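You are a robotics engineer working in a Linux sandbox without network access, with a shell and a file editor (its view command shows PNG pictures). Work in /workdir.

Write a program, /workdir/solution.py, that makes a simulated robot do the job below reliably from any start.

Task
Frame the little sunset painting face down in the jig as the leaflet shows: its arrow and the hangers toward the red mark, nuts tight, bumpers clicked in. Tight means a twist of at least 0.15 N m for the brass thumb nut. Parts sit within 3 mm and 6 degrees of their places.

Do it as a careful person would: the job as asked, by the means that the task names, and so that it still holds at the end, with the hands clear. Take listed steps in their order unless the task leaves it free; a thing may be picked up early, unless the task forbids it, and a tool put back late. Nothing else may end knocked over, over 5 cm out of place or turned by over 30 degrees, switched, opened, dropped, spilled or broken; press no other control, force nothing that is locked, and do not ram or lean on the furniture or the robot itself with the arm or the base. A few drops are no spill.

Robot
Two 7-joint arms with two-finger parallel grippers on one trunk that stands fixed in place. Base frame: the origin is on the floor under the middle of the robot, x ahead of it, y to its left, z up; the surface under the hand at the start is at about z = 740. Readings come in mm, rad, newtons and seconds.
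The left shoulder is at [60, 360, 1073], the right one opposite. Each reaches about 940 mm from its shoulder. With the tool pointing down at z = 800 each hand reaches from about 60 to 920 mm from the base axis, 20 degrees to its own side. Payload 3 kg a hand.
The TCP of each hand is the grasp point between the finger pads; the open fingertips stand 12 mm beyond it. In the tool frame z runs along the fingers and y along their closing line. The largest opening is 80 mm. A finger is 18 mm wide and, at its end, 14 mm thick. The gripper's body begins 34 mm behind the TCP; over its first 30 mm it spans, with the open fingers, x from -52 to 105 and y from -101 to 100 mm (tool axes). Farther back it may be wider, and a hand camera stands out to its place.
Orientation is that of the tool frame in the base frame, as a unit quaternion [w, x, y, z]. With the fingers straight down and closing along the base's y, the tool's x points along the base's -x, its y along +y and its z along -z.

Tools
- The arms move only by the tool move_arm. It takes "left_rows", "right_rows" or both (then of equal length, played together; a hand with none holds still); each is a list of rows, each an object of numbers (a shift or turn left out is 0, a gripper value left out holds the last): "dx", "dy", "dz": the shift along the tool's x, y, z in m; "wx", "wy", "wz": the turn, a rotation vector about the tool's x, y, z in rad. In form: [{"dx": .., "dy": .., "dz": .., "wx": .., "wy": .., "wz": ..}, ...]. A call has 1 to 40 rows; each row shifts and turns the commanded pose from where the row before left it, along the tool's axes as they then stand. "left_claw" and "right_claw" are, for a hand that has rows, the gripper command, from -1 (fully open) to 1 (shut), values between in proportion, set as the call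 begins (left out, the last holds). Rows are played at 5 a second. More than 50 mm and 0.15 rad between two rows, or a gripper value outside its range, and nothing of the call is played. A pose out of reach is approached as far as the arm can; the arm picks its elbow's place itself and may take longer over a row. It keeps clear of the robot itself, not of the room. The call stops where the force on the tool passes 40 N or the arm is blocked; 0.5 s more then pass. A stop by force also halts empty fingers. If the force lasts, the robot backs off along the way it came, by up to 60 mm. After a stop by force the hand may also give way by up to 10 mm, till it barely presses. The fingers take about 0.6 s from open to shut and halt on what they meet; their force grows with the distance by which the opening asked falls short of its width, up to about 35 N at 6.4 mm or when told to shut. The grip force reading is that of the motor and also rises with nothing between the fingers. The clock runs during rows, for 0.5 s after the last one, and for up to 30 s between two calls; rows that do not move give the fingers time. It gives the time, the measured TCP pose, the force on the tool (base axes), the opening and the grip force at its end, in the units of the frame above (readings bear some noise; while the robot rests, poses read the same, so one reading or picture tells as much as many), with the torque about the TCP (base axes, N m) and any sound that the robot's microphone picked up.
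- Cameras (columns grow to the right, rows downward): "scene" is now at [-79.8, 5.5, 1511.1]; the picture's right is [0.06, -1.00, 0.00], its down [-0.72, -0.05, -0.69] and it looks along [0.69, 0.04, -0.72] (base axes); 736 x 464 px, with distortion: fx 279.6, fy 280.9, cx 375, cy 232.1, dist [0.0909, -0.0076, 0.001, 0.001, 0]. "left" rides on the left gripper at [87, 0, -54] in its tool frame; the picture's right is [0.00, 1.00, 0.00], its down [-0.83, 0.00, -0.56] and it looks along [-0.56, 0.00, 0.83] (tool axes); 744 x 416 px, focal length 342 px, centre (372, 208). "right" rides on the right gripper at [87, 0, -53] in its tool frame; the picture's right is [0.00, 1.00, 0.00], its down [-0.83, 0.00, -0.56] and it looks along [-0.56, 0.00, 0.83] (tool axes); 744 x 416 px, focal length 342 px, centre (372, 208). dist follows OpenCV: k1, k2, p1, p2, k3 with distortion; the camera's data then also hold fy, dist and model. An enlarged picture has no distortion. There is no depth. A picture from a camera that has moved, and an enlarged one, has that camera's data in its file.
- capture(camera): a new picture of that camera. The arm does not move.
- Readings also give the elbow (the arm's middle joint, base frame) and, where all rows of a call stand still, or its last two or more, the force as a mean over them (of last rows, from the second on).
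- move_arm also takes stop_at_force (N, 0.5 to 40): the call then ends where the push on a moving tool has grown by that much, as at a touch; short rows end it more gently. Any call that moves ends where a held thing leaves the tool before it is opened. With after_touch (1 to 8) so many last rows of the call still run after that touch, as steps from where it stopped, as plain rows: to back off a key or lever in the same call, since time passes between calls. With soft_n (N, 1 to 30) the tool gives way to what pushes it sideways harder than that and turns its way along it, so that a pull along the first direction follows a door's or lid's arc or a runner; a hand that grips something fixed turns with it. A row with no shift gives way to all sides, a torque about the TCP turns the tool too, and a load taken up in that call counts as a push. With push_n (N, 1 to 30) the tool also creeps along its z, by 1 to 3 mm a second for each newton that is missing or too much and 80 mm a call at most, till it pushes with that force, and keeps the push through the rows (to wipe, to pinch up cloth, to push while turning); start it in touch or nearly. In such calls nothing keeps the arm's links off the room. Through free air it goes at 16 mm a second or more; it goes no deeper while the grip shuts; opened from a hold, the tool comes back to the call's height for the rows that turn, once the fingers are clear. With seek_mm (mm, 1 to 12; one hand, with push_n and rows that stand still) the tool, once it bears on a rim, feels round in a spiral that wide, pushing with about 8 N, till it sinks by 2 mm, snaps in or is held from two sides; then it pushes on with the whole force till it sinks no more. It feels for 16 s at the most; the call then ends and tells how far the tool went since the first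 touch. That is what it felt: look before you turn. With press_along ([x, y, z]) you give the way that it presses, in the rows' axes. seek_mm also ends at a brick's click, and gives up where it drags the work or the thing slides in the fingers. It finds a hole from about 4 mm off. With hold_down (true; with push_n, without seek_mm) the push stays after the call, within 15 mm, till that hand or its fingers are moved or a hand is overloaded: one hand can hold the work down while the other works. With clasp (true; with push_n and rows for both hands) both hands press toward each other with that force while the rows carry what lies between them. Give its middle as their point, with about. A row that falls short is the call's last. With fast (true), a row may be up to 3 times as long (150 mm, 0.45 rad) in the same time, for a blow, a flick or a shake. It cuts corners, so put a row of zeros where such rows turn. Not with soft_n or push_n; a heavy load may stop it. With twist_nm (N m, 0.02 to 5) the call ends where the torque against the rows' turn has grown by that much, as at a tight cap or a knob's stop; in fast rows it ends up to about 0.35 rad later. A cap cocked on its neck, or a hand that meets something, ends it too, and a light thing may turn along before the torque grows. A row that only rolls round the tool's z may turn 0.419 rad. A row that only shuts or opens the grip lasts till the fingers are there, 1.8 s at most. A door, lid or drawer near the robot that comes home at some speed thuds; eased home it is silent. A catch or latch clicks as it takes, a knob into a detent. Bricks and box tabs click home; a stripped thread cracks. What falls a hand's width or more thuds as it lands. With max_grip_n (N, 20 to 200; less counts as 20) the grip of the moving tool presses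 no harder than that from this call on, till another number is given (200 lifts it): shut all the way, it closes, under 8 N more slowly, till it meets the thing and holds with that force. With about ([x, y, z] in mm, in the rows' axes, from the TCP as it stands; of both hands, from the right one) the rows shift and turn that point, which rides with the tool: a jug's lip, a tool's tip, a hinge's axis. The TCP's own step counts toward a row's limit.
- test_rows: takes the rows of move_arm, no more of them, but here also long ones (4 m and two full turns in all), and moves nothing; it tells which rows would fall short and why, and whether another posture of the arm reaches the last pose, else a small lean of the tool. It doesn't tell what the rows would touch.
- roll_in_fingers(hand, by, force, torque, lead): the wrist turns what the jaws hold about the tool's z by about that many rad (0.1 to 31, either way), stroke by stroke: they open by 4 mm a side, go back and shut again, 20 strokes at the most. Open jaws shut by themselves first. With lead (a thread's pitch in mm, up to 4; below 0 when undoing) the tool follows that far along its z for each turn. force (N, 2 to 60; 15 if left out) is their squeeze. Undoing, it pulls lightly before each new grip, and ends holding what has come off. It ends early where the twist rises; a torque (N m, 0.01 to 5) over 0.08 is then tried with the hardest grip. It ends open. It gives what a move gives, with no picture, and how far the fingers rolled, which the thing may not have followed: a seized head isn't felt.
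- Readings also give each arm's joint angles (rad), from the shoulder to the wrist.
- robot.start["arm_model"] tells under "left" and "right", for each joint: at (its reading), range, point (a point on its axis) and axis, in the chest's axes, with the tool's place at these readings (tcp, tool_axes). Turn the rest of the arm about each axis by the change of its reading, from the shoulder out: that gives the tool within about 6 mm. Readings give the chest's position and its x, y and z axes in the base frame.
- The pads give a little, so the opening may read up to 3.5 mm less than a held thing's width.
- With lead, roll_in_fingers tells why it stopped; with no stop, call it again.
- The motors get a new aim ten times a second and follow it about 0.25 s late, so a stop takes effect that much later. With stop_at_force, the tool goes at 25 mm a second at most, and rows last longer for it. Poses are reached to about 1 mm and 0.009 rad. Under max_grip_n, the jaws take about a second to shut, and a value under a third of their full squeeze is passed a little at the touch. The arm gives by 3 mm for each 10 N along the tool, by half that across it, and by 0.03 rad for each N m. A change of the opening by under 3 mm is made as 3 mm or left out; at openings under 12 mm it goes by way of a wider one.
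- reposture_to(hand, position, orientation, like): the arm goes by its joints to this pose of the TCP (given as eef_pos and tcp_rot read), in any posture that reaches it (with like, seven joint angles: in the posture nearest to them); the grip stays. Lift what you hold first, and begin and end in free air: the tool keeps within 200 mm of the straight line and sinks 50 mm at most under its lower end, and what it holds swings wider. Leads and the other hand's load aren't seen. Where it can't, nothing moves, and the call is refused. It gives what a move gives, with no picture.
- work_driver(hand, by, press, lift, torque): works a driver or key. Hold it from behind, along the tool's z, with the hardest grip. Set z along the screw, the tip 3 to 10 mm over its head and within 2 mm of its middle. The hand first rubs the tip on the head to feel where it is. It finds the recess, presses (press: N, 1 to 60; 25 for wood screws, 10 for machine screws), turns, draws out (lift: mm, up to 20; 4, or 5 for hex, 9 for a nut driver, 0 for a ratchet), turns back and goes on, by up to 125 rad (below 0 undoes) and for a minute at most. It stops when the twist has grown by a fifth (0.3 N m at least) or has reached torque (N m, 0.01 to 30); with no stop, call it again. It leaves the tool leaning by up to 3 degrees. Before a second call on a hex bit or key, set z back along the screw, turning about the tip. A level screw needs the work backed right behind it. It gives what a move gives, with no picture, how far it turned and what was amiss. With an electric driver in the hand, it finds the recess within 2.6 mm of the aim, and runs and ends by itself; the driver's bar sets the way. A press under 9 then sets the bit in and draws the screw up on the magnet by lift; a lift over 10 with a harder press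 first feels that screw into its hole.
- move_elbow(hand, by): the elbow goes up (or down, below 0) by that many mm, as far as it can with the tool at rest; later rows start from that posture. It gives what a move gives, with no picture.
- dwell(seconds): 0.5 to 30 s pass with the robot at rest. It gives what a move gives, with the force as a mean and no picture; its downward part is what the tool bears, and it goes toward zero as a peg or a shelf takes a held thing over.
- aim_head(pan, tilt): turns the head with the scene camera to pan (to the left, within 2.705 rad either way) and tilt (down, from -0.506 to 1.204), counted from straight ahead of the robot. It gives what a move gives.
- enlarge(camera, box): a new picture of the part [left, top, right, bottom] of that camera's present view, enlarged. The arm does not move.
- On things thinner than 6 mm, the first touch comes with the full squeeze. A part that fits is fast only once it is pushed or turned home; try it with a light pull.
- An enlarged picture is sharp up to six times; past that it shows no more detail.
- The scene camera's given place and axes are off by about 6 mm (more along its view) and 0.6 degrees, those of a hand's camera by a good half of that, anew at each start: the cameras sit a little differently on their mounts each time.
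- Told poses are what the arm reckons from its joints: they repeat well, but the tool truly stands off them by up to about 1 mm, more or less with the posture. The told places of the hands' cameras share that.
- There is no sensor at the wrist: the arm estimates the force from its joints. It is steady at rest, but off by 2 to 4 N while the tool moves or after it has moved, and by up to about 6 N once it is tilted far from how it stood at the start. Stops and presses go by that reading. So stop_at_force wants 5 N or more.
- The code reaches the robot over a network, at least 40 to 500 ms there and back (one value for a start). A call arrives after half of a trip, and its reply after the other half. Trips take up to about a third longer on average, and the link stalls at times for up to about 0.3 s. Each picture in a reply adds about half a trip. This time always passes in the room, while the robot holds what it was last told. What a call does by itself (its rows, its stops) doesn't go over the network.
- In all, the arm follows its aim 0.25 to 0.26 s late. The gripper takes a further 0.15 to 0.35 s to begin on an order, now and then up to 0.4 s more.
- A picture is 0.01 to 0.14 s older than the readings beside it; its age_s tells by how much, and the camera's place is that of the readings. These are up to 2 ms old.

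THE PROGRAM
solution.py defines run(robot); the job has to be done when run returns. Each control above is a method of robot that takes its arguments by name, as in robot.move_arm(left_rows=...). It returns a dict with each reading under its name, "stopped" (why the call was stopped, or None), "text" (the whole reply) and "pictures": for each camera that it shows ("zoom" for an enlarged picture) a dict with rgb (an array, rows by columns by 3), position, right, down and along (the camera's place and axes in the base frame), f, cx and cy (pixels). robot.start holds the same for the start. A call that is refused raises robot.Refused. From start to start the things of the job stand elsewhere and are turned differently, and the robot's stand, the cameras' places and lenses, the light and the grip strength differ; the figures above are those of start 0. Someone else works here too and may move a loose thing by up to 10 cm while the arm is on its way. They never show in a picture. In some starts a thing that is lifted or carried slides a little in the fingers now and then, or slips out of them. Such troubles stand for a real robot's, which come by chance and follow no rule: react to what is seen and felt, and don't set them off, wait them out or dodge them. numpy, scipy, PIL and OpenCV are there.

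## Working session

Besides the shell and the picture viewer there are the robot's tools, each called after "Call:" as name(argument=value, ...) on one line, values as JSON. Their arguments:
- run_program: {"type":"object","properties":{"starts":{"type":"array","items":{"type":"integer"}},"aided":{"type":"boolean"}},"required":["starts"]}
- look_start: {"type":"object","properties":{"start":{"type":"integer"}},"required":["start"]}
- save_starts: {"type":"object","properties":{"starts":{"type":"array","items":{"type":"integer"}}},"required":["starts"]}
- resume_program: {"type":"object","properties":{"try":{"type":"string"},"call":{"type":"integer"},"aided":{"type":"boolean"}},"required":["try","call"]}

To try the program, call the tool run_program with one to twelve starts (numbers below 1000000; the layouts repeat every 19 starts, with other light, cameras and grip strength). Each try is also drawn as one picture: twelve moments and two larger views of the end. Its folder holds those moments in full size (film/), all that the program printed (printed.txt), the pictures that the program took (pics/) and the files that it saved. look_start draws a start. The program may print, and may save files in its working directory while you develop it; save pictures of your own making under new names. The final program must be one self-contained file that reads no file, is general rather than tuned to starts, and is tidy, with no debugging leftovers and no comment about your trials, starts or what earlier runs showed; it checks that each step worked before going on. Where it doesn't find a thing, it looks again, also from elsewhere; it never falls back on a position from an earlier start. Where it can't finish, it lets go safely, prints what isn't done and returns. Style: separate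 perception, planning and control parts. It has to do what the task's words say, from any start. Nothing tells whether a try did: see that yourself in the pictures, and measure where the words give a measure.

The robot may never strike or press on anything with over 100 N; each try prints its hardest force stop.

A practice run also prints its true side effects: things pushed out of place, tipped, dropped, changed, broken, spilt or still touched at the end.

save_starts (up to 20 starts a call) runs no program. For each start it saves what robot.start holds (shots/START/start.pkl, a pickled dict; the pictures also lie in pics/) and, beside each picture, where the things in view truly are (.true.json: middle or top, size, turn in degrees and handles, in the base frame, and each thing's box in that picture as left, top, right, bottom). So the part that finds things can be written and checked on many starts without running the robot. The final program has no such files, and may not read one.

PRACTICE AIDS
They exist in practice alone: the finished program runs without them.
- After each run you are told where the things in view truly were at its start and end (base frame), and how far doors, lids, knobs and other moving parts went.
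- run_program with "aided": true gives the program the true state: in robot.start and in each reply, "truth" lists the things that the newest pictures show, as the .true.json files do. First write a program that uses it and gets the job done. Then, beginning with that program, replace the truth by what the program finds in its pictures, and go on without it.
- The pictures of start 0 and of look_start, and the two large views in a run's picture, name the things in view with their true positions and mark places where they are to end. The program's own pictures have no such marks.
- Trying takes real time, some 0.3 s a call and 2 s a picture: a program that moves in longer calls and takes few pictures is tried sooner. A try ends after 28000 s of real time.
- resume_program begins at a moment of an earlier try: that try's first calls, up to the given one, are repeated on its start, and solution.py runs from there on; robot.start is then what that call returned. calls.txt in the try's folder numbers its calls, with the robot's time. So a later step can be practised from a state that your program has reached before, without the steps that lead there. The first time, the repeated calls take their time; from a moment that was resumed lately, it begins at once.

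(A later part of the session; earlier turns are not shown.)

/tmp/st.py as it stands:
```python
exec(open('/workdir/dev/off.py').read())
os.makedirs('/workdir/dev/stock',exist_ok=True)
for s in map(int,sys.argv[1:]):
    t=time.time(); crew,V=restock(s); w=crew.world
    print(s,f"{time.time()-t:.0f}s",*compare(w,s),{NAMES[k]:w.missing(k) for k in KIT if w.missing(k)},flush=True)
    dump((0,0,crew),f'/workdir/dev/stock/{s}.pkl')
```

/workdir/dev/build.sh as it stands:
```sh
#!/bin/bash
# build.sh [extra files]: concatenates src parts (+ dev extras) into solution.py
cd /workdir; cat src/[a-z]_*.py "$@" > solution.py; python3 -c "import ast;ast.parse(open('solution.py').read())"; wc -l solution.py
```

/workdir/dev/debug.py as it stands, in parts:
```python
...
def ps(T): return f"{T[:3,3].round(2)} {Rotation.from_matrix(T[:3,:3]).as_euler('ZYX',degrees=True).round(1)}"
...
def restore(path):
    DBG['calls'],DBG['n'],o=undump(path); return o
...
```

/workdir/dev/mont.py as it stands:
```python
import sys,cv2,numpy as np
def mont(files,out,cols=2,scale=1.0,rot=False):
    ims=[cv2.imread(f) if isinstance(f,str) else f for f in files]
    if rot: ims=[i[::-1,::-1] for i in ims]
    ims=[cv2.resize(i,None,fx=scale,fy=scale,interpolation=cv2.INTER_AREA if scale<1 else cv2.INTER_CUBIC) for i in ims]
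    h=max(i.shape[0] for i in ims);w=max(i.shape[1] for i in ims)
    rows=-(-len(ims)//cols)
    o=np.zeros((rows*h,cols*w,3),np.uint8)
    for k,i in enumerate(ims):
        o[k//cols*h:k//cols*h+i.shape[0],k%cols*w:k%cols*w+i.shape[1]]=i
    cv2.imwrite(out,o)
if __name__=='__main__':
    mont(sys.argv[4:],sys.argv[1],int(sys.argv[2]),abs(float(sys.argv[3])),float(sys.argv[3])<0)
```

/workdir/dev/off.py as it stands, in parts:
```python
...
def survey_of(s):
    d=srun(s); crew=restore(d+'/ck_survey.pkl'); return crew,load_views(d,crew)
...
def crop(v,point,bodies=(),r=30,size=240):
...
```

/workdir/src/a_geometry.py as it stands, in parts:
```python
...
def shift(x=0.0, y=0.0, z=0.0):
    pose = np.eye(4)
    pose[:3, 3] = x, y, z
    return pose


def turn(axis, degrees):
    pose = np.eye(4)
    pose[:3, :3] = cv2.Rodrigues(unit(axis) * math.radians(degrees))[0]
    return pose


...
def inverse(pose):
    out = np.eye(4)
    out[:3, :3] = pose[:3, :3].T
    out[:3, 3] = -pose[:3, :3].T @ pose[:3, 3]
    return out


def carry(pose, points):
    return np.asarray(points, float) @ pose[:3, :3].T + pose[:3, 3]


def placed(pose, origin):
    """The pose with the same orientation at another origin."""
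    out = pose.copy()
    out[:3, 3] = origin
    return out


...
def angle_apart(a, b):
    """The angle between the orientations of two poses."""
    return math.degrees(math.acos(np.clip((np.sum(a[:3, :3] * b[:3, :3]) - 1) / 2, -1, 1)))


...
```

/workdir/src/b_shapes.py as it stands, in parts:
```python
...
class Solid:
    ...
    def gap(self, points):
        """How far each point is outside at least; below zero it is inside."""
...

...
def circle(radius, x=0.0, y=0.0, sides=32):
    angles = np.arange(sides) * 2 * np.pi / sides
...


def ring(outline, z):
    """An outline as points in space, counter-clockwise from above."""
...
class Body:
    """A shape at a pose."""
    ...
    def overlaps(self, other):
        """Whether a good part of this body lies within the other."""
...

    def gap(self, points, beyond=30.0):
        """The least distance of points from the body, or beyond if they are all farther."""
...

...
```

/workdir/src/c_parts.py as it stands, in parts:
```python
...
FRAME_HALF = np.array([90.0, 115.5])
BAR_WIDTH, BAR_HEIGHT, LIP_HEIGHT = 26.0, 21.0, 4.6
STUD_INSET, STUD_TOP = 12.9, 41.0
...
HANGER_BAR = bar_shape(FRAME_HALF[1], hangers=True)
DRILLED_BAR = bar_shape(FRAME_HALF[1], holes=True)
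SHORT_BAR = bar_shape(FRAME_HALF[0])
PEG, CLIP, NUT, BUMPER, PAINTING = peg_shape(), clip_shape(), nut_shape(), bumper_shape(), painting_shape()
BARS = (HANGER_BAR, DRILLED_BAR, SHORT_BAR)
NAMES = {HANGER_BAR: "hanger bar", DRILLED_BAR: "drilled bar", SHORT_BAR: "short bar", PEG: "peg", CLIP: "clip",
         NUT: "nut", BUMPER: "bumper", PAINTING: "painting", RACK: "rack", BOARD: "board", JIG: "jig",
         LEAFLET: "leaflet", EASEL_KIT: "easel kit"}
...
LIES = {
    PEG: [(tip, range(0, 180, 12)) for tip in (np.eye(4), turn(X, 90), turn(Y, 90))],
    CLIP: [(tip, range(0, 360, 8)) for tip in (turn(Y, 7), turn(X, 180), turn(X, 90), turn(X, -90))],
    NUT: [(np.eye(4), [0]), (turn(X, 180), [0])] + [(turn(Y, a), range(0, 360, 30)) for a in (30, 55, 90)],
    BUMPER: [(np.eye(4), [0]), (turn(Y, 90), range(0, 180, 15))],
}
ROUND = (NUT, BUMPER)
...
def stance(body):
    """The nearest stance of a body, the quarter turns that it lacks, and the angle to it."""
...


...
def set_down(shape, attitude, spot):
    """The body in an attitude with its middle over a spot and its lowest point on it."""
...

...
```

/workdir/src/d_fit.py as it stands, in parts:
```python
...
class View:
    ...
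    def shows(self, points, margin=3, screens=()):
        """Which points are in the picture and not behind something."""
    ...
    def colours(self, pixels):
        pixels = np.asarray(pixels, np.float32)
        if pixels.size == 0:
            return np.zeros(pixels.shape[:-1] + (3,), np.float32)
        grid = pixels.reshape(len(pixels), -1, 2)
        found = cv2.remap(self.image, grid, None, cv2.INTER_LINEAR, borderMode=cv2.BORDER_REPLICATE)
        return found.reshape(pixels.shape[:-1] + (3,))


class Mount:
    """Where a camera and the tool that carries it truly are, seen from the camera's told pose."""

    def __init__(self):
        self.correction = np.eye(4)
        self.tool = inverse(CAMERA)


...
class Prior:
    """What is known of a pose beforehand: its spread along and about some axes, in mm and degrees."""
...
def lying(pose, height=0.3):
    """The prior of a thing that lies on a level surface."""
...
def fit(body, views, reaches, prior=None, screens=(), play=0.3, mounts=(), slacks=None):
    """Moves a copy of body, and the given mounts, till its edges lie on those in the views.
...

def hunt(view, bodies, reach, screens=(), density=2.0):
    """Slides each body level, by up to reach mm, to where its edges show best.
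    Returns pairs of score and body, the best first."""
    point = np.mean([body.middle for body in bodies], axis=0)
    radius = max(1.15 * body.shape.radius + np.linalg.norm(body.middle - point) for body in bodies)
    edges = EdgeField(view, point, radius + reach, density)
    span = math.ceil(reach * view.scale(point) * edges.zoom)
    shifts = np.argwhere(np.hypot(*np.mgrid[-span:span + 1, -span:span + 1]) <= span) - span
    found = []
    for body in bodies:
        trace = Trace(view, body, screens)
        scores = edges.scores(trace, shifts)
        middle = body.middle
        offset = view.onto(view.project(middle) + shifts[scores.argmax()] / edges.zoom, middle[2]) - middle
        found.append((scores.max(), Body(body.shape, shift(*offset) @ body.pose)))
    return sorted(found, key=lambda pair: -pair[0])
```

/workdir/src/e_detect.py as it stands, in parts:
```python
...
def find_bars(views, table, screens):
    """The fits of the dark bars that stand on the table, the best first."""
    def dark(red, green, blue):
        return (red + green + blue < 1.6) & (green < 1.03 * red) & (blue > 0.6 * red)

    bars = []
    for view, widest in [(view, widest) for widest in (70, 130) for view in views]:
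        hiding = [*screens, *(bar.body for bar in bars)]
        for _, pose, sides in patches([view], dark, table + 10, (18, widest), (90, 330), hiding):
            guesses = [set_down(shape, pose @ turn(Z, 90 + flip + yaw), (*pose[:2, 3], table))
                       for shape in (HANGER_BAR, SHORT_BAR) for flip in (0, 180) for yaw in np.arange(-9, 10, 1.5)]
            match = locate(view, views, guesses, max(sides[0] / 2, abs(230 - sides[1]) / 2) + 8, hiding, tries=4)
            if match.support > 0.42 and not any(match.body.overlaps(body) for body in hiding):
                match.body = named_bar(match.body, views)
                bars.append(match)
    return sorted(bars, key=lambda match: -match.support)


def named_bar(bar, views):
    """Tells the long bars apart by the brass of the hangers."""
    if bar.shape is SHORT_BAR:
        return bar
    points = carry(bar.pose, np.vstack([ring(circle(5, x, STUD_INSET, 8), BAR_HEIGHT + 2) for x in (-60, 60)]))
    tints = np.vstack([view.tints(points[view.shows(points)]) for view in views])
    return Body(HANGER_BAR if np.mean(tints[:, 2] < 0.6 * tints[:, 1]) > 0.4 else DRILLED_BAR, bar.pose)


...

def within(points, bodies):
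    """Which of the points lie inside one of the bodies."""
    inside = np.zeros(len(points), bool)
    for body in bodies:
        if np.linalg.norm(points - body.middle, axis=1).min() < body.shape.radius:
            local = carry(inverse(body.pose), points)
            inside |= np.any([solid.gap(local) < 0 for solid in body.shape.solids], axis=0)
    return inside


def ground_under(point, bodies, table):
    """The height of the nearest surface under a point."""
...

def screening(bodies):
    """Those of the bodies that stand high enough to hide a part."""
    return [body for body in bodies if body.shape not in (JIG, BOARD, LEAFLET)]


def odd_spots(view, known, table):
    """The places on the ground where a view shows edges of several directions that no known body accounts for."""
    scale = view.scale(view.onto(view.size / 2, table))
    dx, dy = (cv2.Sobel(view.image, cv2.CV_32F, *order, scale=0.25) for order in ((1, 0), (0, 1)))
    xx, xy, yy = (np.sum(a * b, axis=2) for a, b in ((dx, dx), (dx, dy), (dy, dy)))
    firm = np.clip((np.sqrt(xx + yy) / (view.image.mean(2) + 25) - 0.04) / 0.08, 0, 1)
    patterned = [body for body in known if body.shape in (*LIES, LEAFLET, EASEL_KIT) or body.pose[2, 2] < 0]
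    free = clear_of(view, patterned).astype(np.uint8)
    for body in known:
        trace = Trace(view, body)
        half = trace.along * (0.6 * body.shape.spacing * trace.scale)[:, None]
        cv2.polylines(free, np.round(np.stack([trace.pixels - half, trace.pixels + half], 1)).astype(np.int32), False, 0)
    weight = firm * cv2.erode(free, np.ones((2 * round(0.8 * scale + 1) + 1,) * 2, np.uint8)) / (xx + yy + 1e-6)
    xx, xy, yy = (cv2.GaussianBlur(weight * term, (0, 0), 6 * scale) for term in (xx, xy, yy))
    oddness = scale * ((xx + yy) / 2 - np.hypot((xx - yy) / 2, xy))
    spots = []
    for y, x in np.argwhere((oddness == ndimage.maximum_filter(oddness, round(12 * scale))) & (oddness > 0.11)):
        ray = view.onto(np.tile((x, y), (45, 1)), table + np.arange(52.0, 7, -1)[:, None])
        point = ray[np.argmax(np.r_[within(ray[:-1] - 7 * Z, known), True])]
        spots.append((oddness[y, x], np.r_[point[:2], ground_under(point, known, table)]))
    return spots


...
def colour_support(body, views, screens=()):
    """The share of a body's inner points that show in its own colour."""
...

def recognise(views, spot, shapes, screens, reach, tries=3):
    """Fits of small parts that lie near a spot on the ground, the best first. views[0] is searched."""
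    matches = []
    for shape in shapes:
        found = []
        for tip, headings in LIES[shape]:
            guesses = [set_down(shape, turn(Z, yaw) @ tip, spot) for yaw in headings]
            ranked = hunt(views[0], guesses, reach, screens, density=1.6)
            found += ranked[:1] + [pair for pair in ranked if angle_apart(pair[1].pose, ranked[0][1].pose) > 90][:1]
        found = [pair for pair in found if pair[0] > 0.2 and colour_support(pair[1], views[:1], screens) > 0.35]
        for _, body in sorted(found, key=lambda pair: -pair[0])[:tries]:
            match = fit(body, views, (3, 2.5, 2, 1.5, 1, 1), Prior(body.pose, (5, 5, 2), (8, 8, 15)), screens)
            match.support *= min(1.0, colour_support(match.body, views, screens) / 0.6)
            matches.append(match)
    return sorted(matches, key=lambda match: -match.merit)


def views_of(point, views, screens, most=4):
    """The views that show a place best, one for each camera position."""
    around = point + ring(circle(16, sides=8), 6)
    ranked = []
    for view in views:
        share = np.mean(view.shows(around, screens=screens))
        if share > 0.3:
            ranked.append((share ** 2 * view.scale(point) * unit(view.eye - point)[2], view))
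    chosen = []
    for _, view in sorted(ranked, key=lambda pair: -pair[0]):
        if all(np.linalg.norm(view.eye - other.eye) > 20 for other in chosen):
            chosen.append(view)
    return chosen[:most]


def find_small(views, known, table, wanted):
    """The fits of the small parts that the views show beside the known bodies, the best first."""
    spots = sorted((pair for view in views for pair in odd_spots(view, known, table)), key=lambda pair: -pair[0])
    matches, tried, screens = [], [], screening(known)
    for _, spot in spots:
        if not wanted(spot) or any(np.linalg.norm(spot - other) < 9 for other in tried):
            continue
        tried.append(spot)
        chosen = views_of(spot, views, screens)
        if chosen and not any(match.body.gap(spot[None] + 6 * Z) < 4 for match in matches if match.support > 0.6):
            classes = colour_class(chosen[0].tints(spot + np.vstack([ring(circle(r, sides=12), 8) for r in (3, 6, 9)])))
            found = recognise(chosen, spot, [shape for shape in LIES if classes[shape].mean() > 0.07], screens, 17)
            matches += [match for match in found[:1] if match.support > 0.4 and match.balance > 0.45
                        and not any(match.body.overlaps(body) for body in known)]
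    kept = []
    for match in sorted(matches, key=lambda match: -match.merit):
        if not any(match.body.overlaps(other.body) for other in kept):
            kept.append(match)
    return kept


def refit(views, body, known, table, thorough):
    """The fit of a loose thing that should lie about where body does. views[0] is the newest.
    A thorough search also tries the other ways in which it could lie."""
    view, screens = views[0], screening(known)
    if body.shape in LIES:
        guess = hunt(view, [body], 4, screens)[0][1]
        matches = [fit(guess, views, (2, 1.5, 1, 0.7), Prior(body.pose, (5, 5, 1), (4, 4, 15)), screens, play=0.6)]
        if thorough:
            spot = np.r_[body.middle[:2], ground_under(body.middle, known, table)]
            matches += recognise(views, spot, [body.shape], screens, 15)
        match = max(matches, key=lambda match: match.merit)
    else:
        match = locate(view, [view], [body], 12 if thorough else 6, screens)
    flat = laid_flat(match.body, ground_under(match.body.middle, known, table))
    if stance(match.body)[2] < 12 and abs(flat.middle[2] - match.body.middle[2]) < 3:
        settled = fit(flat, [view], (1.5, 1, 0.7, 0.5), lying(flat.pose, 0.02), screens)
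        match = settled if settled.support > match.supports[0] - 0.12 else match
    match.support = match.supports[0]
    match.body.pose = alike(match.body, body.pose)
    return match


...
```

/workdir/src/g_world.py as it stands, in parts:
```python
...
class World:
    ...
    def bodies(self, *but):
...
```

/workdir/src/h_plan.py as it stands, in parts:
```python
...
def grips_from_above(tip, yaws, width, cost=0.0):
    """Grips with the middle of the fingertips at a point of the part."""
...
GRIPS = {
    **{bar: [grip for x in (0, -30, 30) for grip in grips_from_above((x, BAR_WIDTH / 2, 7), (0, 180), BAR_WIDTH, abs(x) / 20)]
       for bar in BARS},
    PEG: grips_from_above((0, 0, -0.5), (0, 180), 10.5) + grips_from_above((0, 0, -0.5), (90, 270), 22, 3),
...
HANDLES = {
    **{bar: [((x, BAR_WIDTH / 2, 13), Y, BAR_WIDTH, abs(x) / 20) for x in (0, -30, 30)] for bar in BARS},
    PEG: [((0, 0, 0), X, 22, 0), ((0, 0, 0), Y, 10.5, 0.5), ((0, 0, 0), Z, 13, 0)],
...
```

```bash
cd /workdir; grep -n "ground_under\|recognise(\|within(" src/*.py | grep -v "^src/e_detect.py.*def "; python3 - <<'E'
def sub(f,a,b,n=1):
    s=open(f).read(); assert s.count(a)>=1,(f,a); open(f,'w').write(s.replace(a,b,n))
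f='src/e_detect.py'
sub(f,'''            if match.support > 0.42 and not any(match.body.overlaps(body) for body in hiding):
                match.body = named_bar(match.body, views)
                bars.append(match)
''','''            match = named_bar(match, views, hiding) if match.support > 0.35 else match
            if match.support > 0.45 and not any(match.body.overlaps(body) for body in hiding):
                bars.append(match)
''')
sub(f,'''def named_bar(bar, views):
    """Tells the long bars apart by the brass of the hangers."""
    if bar.shape is SHORT_BAR:
        return bar
    points = carry(bar.pose, np.vstack([ring(circle(5, x, STUD_INSET, 8), BAR_HEIGHT + 2) for x in (-60, 60)]))
    tints = np.vstack([view.tints(points[view.shows(points)]) for view in views])
    return Body(HANGER_BAR if np.mean(tints[:, 2] < 0.6 * tints[:, 1]) > 0.4 else DRILLED_BAR, bar.pose)
''','''def named_bar(match, views, screens):
    """Tells the bars apart: the short ones by their ends, the long ones by the brass of the hangers."""
    other = HANGER_BAR if match.body.shape is SHORT_BAR else SHORT_BAR
    poses = [match.body.pose @ shift(side * np.ptp(FRAME_HALF)) for side in (-1, 1)]
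    match = max([match] + [fit(Body(other, pose), views, (3, 2, 1.5, 1), lying(pose, 1), screens) for pose in poses],
                key=lambda each: each.support)
    if match.body.shape is not SHORT_BAR:
        hangers = np.vstack([ring(circle(5, x, STUD_INSET, 8), BAR_HEIGHT + 2) for x in (-60, 60)])
        points = carry(match.body.pose, hangers)
        tints = np.vstack([view.tints(points[view.shows(points)]) for view in views])
        brass = np.sum(tints[:, 2] < 0.6 * tints[:, 1]) > 0.4 * len(tints)
        match.body.shape = HANGER_BAR if brass else DRILLED_BAR
    return match
''')
s=open(f).read()
a=s.index('def within(points'); b=s.index('def screening(')
s=s[:a]+'''def ground_under(points, bodies, table):
    """The height of the nearest surface under each point."""
    points = np.asarray(points, float)
    ground = np.full(points.shape[:-1], table)
    for body in bodies:
        for solid in body.shape.solids:
            if np.linalg.norm((points - carry(body.pose, solid.middle))[..., :2], axis=-1).min() < solid.radius:
                planes = solid.planes @ inverse(body.pose)
                rise = np.where(np.abs(planes[:, 2]) < 1e-6, 1e-6, planes[:, 2])
                heights = -(points[..., :2] @ planes[:, :2].T + planes[:, 3]) / rise
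                top, bottom = heights[..., rise > 0].min(-1), heights[..., rise < 0].max(-1)
                ground = np.where((bottom < top) & (bottom < points[..., 2]), np.maximum(ground, top), ground)
    return ground[()]


def rested(body, bodies, table):
    """A body as it comes to rest over the same spot, tipping where the ground is uneven."""
    middle, attitude, step = body.middle, placed(body.pose, (0, 0, 0)), 6.0
    spokes = body.shape.feelers - body.shape.middle
    while step > 0.5:
        attitudes = np.array([attitude] + [turn(axis, step) @ attitude for axis in ring(circle(1, sides=8), 0)])
        points = middle + spokes @ attitudes[:, :3, :3].transpose(0, 2, 1)
        lifts = np.max(ground_under(points + 6 * Z, bodies, table) - points[..., 2], axis=1)
        best = lifts.argmin() if lifts.min() < lifts[0] - 0.01 else 0
        attitude, step = attitudes[best], step if best else step / 3
    return Body(body.shape, placed(attitude, middle + lifts[0] * Z) @ shift(*-body.shape.middle))


'''+s[b:]
open(f,'w').write(s)
sub(f,'''        point = ray[np.argmax(np.r_[within(ray[:-1] - 7 * Z, known), True])]
        spots.append((oddness[y, x], np.r_[point[:2], ground_under(point, known, table)]))
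''','''        ground = ground_under(ray, known, table)
        first = np.argmax(ground >= ray[:, 2] - 8.01)
        spots.append((oddness[y, x], np.r_[ray[first, :2], ground[first]]))
''')
s=open(f).read()
a=s.index('def recognise('); b=s.index('def views_of(')
s=s[:a]+'''def propped(view, body, ground, table, screens):
    """The score and body that suit a view best when a part is let lean on the edges near it."""
    for yaws, reach in (((-16, -8, 0, 8, 16), 4), ((-4, 0, 4), 1.5)):
        middle = body.middle
        poses = [shift(*middle + offset) @ turn(Z, yaw) @ shift(*-middle) @ body.pose
                 for yaw in yaws for offset in (np.zeros(3), *ring(circle(reach, sides=4), 0))]
        score, body = hunt(view, [rested(Body(body.shape, pose), ground, table) for pose in poses], reach, screens)[0]
    return score, body


def recognise(views, spot, shapes, known, table, reach):
    """The best fit of a small part near a spot on the ground, or None. views[0] is searched."""
    screens = screening(known)
    ground = [body for body in known if body.shape not in LIES and body.gap(spot[None], 50) < 50]

    def fitted(found):
        for _, body in sorted(found, key=lambda pair: -pair[0])[:3]:
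            match = fit(body, views, (3, 2.5, 2, 1.5, 1, 1), Prior(body.pose, (5, 5, 2), (8, 8, 15)), screens)
            match.support *= min(1.0, colour_support(match.body, views, screens) / 0.6)
            match.support *= min(1.0, match.evidence / (3.5 * body.shape.radius))
            yield match

    matches = []
    for shape in shapes:
        found = []
        for tip, headings in LIES[shape]:
            guesses = [set_down(shape, turn(Z, yaw) @ tip, spot) for yaw in headings]
            ranked = hunt(views[0], guesses, reach, screens, density=1.6)
            found += ranked[:1] + [pair for pair in ranked if angle_apart(pair[1].pose, ranked[0][1].pose) > 90][:1]
        found = [pair for pair in found if pair[0] > 0.2 and colour_support(pair[1], views[:1], screens) > 0.35]
        flat = list(fitted(found))
        if shape not in ROUND and 0.3 < max((match.support for match in flat), default=0) < 0.75:
            uneven = [body for _, body in sorted(found, key=lambda pair: -pair[0])[:4]
                      if np.abs(ground_under(body.corners + 6 * Z, ground, table) - spot[2]).max() > 2]
            matches += fitted([propped(views[0], body, ground, table, screens) for body in uneven])
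        matches += flat
    return max(matches, key=lambda match: match.merit, default=None)


'''+s[b:]
open(f,'w').write(s)
sub(f,'''            found = recognise(chosen, spot, [shape for shape in LIES if classes[shape].mean() > 0.07], screens, 17)
            matches += [match for match in found[:1] if match.support > 0.4 and match.balance > 0.45
                        and not any(match.body.overlaps(body) for body in known)]
''','''            match = recognise(chosen, spot, [shape for shape in LIES if classes[shape].mean() > 0.07], known, table, 17)
            if match and match.support > 0.4 and match.balance > 0.45 and not any(map(match.body.overlaps, known)):
                matches.append(match)
''')
sub(f,'matches += recognise(views, spot, [body.shape], screens, 15)','matches += filter(None, [recognise(views, spot, [body.shape], known, table, 15)])')
E
cat > /tmp/a.py <<'E'
exec(open('/workdir/dev/off.py').read())
ims=[]
for s,pts in ((4,((55,-276),(-137,-307),(-132,50))),(12,((-42,-178),)),(10,((-134,-316),)),(15,((150,-257),)),(8,((-153,-415),(-161,-238))),(7,((-119,-167),))):
    crew,V=survey_of(s); V=list(V.values()); V=[V[0]]+V[2:14]
    w=restore(f'/workdir/dev/stock/{s}.pkl').world; known=[b for b in w.bodies() if b.shape not in LIES]
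    for q in pts:
        P=carry(w.jig.pose,(*q,0)); P[2]=ground_under(P,known,w.table); vs=views_of(P,V,screening(known)); t=time.time()
        m=recognise(vs,P,list(LIES),known,w.table,17)
        print(s,q,m and (NAMES[m.body.shape],round(m.support,2),round(m.evidence),round(m.balance,2),stance(m.body)[1:],m.body.middle.round()),round(time.time()-t,1))
        if m:
            for v in (vs*3)[:3]: ims.append(crop(v,m.body.middle,[m.body]))
mont(ims,'/tmp/m.png',6,1.0)
E
python3 /tmp/a.py
```

```text
src/e_detect.py:185:    return heights[within(np.c_[np.tile(point[:2], (len(heights), 1)), heights], bodies)].max(initial=table)
src/e_detect.py:211:        point = ray[np.argmax(np.r_[within(ray[:-1] - 7 * Z, known), True])]
src/e_detect.py:212:        spots.append((oddness[y, x], np.r_[point[:2], ground_under(point, known, table)]))
src/e_detect.py:276:            found = recognise(chosen, spot, [shape for shape in LIES if classes[shape].mean() > 0.07], screens, 17)
src/e_detect.py:294:            spot = np.r_[body.middle[:2], ground_under(body.middle, known, table)]
src/e_detect.py:295:            matches += recognise(views, spot, [body.shape], screens, 15)
src/e_detect.py:299:    flat = laid_flat(match.body, ground_under(match.body.middle, known, table))
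src/k_look.py:74:    point = np.r_[point[:2], ground_under(point, world.bodies(), world.table)]
src/l_skills.py:45:    part.pose, part.views = laid_flat(body, ground_under(body.middle, world.bodies(), world.table)).pose, []
4 (55, -276) ('bumper', np.float64(0.39), 38, np.float64(0.58), (1, 9.644871503645895), array([ 526., -303.,  756.])) 0.7
4 (-137, -307) ('bumper', np.float64(0.6), 127, np.float64(0.7), (1, 1.5951355263827696), array([ 339., -351.,  754.])) 1.4
4 (-132, 50) ('clip', np.float64(0.77), 511, np.float64(0.91), (0, 17.843015014287612), array([343.,   3., 749.])) 2.5
12 (-42, -178) ('peg', np.float64(0.82), 340, np.float64(0.93), (0, 29.631316412255707), array([583., -72., 751.])) 1.8
10 (-134, -316) ('clip', np.float64(0.66), 488, np.float64(0.91), (0, 7.794966867510604), array([ 541., -212.,  749.])) 1.9
15 (150, -257) ('bumper', np.float64(0.46), 67, np.float64(0.78), (1, 5.087095911484749), array([ 650., -192.,  755.])) 0.7
8 (-153, -415) ('peg', np.float64(0.78), 257, np.float64(0.85), (0, 37.094532242939714), array([ 370., -261.,  751.])) 1.9
8 (-161, -238) ('clip', np.float64(0.76), 546, np.float64(0.76), (0, 11.779813476956718), array([362., -83., 747.])) 1.8
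7 (-119, -167) ('clip', np.float64(0.55), 468, np.float64(0.78), (2, 5.844891252842361), array([408., -10., 756.])) 2.6
```

View /tmp/m.png

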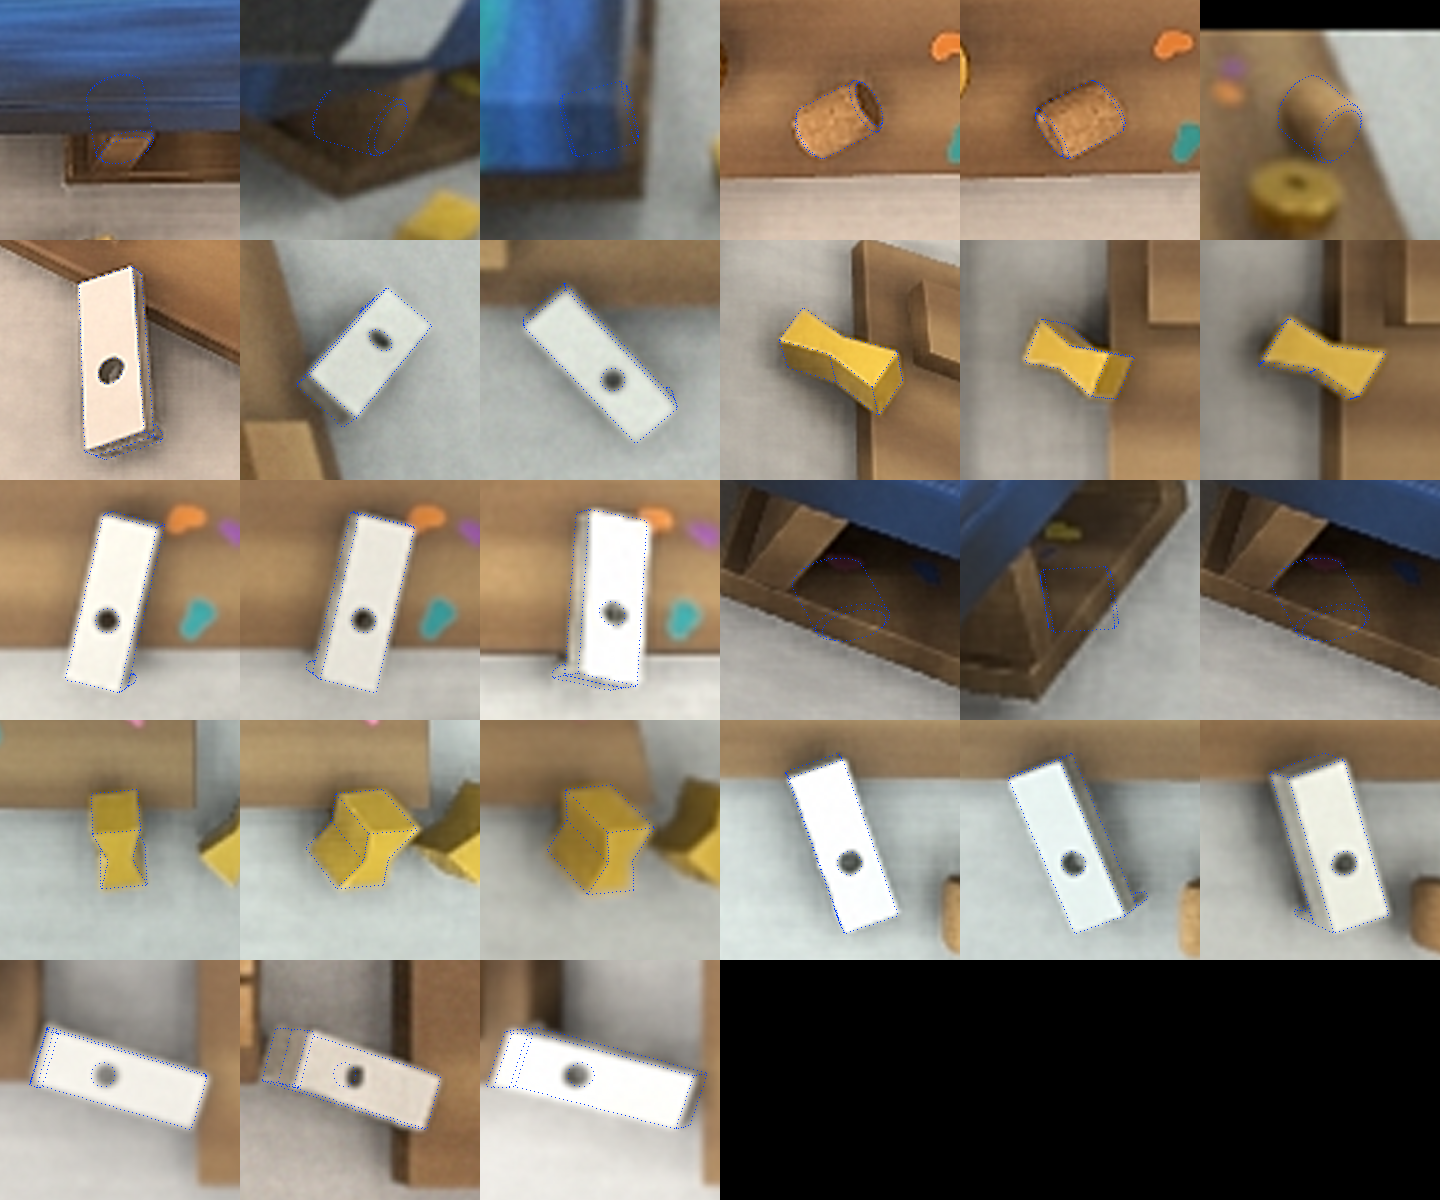

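```bash
cd /workdir; grep -A17 "== start 7 " survey.txt | grep clip; cat > /tmp/a.py <<'E'
exec(open('/workdir/dev/off.py').read())
_p=propped
def propped(view,body,*a):
    r=_p(view,body,*a); print('  prop',ps(body.pose),'->',round(r[0],2),ps(r[1].pose)); return r
_f=fit
def fit(*a,**k):
    m=_f(*a,**k); print('  fit',ps(a[0].pose),'->',ps(m.body.pose),round(m.support,2),round(m.evidence)); return m
for s,pts in ((7,((-119,-167),)),):
    crew,V=survey_of(s); V=list(V.values()); V=[V[0]]+V[2:14]
    w=restore(f'/workdir/dev/stock/{s}.pkl').world; known=[b for b in w.bodies() if b.shape not in LIES]
    for q in pts:
        P=carry(w.jig.pose,(*q,0)); P[2]=ground_under(P,known,w.table); vs=views_of(P,V,screening(known)); t=time.time()
        m=recognise(vs,P,[CLIP],known,w.table,17)
E
python3 /tmp/a.py
```

```text
    white canvas clip [407.0, -11.0, 753.0] [14.0, 42.0, 11.0] 162.0 13 [743.0, 763.0] 
    white canvas clip [571.0, 118.0, 755.0] [14.0, 42.0, 11.0] 24.0 7 [747.0, 763.0] 
    white canvas clip [573.0, 168.0, 755.0] [14.0, 42.0, 11.0] -84.0 7 [747.0, 763.0] 
    white canvas clip [665.0, -289.0, 743.0] [14.0, 42.0, 11.0] 7.0 7 [735.0, 751.0] 
  fit [408.    -6.09 743.34] [-104.    7.    0.] -> [407.3   -4.95 745.05] [-106.3    5.4  -12.3] 0.47 363
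  fit [405.64 -14.33 743.34] [72.  7.  0.] -> [405.43 -14.25 744.41] [73.8  6.5  4.2] 0.38 293
  fit [408.    -5.12 745.6 ] [-104.    0. -180.] -> [407.67  -5.43 745.94] [-105.5   -0.2  178.9] 0.32 275
  prop [408.    -6.09 743.34] [-104.    7.    0.] -> 0.9 [408.12  -7.05 746.52] [-104.1   -3.3    1.8]
  prop [405.64 -14.33 743.34] [72.  7.  0.] -> 0.8 [406.01 -15.1  748.04] [76.5 18.6  0. ]
  prop [408.    -5.12 745.6 ] [-104.    0. -180.] -> 0.84 [409.42  -6.18 755.81] [-108.1    5.2 -179.7]
  prop [404.67 -15.32 745.6 ] [ 72.   0. 180.] -> 0.73 [406.01 -15.5  755.06] [ 75.9  -5.1 179.8]
  fit [408.12  -7.05 746.52] [-104.1   -3.3    1.8] -> [407.79  -6.5  746.98] [-105.6   -4.1   -6.3] 0.46 356
  fit [409.42  -6.18 755.81] [-108.1    5.2 -179.7] -> [409.07  -6.26 756.87] [-107.     5.1  177.1] 0.55 468
  fit [406.01 -15.1  748.04] [76.5 18.6  0. ] -> [405.74 -13.52 748.39] [75.4  9.9  7.1] 0.45 340
```

```bash
cd /workdir; cat > dev/sub.py <<'E'
def sub(f,a,b,n=1):
    f='/workdir/src/'+f if not f.startswith('/') else f
    s=open(f).read(); assert s.count(a)>=1,(f,a); open(f,'w').write(s.replace(a,b,n))
def cut(f,start,end,new):
    f='/workdir/src/'+f if not f.startswith('/') else f
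    s=open(f).read(); a=s.index(start); b=s.index(end,a+1) if end else len(s); open(f,'w').write(s[:a]+new+s[b:])
E
python3 - <<'E'
exec(open('/workdir/dev/sub.py').read())
sub('d_fit.py','''def hunt(view, bodies, reach, screens=(), density=2.0):
    """Slides each body level, by up to reach mm, to where its edges show best.
    Returns pairs of score and body, the best first."""''','''def slid(view, bodies, reach, screens=(), density=2.0):
    """Slides each body level, by up to reach mm, to where its edges show best. Returns pairs of score and body."""''')
sub('d_fit.py','''    return sorted(found, key=lambda pair: -pair[0])
''','''    return found


def best_first(pairs):
    return sorted(pairs, key=lambda pair: -pair[0])


def hunt(view, bodies, reach, screens=(), density=2.0):
    return best_first(slid(view, bodies, reach, screens, density))
''')
cut('e_detect.py','def propped(','def recognise(','''def propped(views, body, ground, table, screens):
    """The score and body that suit the views best when a part is let lean on the edges near it."""
    for yaws, radii in (((-14, -7, 0, 7, 14), (3, 6)), ((-3, 0, 3), (1.5,))):
        middle = body.middle
        offsets = np.vstack([np.zeros(3)] + [ring(circle(radius, sides=6), 0) for radius in radii])
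        bodies = [rested(Body(body.shape, shift(*middle + offset) @ turn(Z, yaw) @ shift(*-middle) @ body.pose),
                         ground, table) for yaw in yaws for offset in offsets]
        scores = np.mean([[score for score, _ in slid(view, bodies, 1.5, screens)] for view in views[:3]], axis=0)
        body = bodies[scores.argmax()]
    return scores.max(), body


''')
sub('e_detect.py','propped(views[0], body','propped(views, body')
sub('e_detect.py','sorted(found, key=lambda pair: -pair[0])','best_first(found)',5)
sub('e_detect.py','sorted(ranked, key=lambda pair: -pair[0])','best_first(ranked)',5)
sub('e_detect.py','sorted((pair for view in views for pair in odd_spots(view, known, table)), key=lambda pair: -pair[0])','best_first(pair for view in views for pair in odd_spots(view, known, table))',5)
E
time python3 /tmp/a.py
```

```text
  fit [408.    -6.09 743.34] [-104.    7.    0.] -> [407.3   -4.95 745.05] [-106.3    5.4  -12.3] 0.47 363
  fit [405.64 -14.33 743.34] [72.  7.  0.] -> [405.43 -14.25 744.41] [73.8  6.5  4.2] 0.38 293
  fit [408.    -5.12 745.6 ] [-104.    0. -180.] -> [407.67  -5.43 745.94] [-105.5   -0.2  178.9] 0.32 275
  prop [408.    -6.09 743.34] [-104.    7.    0.] -> 0.81 [409.95  -6.22 753.37] [-108.7   11.6   -3.5]
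  prop [405.64 -14.33 743.34] [72.  7.  0.] -> 0.7 [406.63 -12.98 752.57] [74.5  2.  -0.7]
  prop [408.    -5.12 745.6 ] [-104.    0. -180.] -> 0.73 [408.22  -5.22 755.86] [-107.2    5.3 -180. ]
  prop [404.67 -15.32 745.6 ] [ 72.   0. 180.] -> 0.62 [405.46 -13.88 755.31] [ 72.1  -7.6 169.1]
  fit [409.95  -6.22 753.37] [-108.7   11.6   -3.5] -> [409.47  -5.94 754.13] [-108.2   12.8   -0.6] 0.7 534
  fit [408.22  -5.22 755.86] [-107.2    5.3 -180. ] -> [409.04  -6.14 756.96] [-106.8    5.   177. ] 0.55 468
  fit [406.63 -12.98 752.57] [74.5  2.  -0.7] -> [406.61 -12.93 751.56] [72.7 -5.   5. ] 0.59 435
real	0m5.922s
user	0m6.001s
sys	0m0.120s
```

```bash
cd /workdir; df -h /workdir | tail -1; du -sh runs; python3 - <<'E'
exec(open('/workdir/dev/sub.py').read())
sub('h_plan.py','''    **{bar: [grip for x in (0, -30, 30) for grip in grips_from_above((x, BAR_WIDTH / 2, 7), (0, 180), BAR_WIDTH, abs(x) / 20)]
       for bar in BARS},''','''    **{bar: [grip for x in (0, -30, 30, -55, 55) if abs(x) < bar.high[0] - 55
             for grip in grips_from_above((x, BAR_WIDTH / 2, 7), (0, 180), BAR_WIDTH, abs(x) / 20)] for bar in BARS},''')
sub('h_plan.py','for x in (0, -30, 30)] for bar in BARS}','for x in (0, -30, 30, -50, 50)] for bar in BARS}')
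E
dev/build.sh dev/debug.py; export OMP_NUM_THREADS=1 OPENBLAS_NUM_THREADS=1; (nohup python3 /tmp/st.py 0 1 2 3 4 5 6 7 8 9 > /tmp/o1 2>&1 &) ; (nohup python3 /tmp/st.py 10 11 12 13 14 15 16 17 18 >/tmp/o2 2>&1 &)
```

```text
/dev/vda        252G  3.2G   79G   4% /
1.6G	runs
2633 solution.py
```

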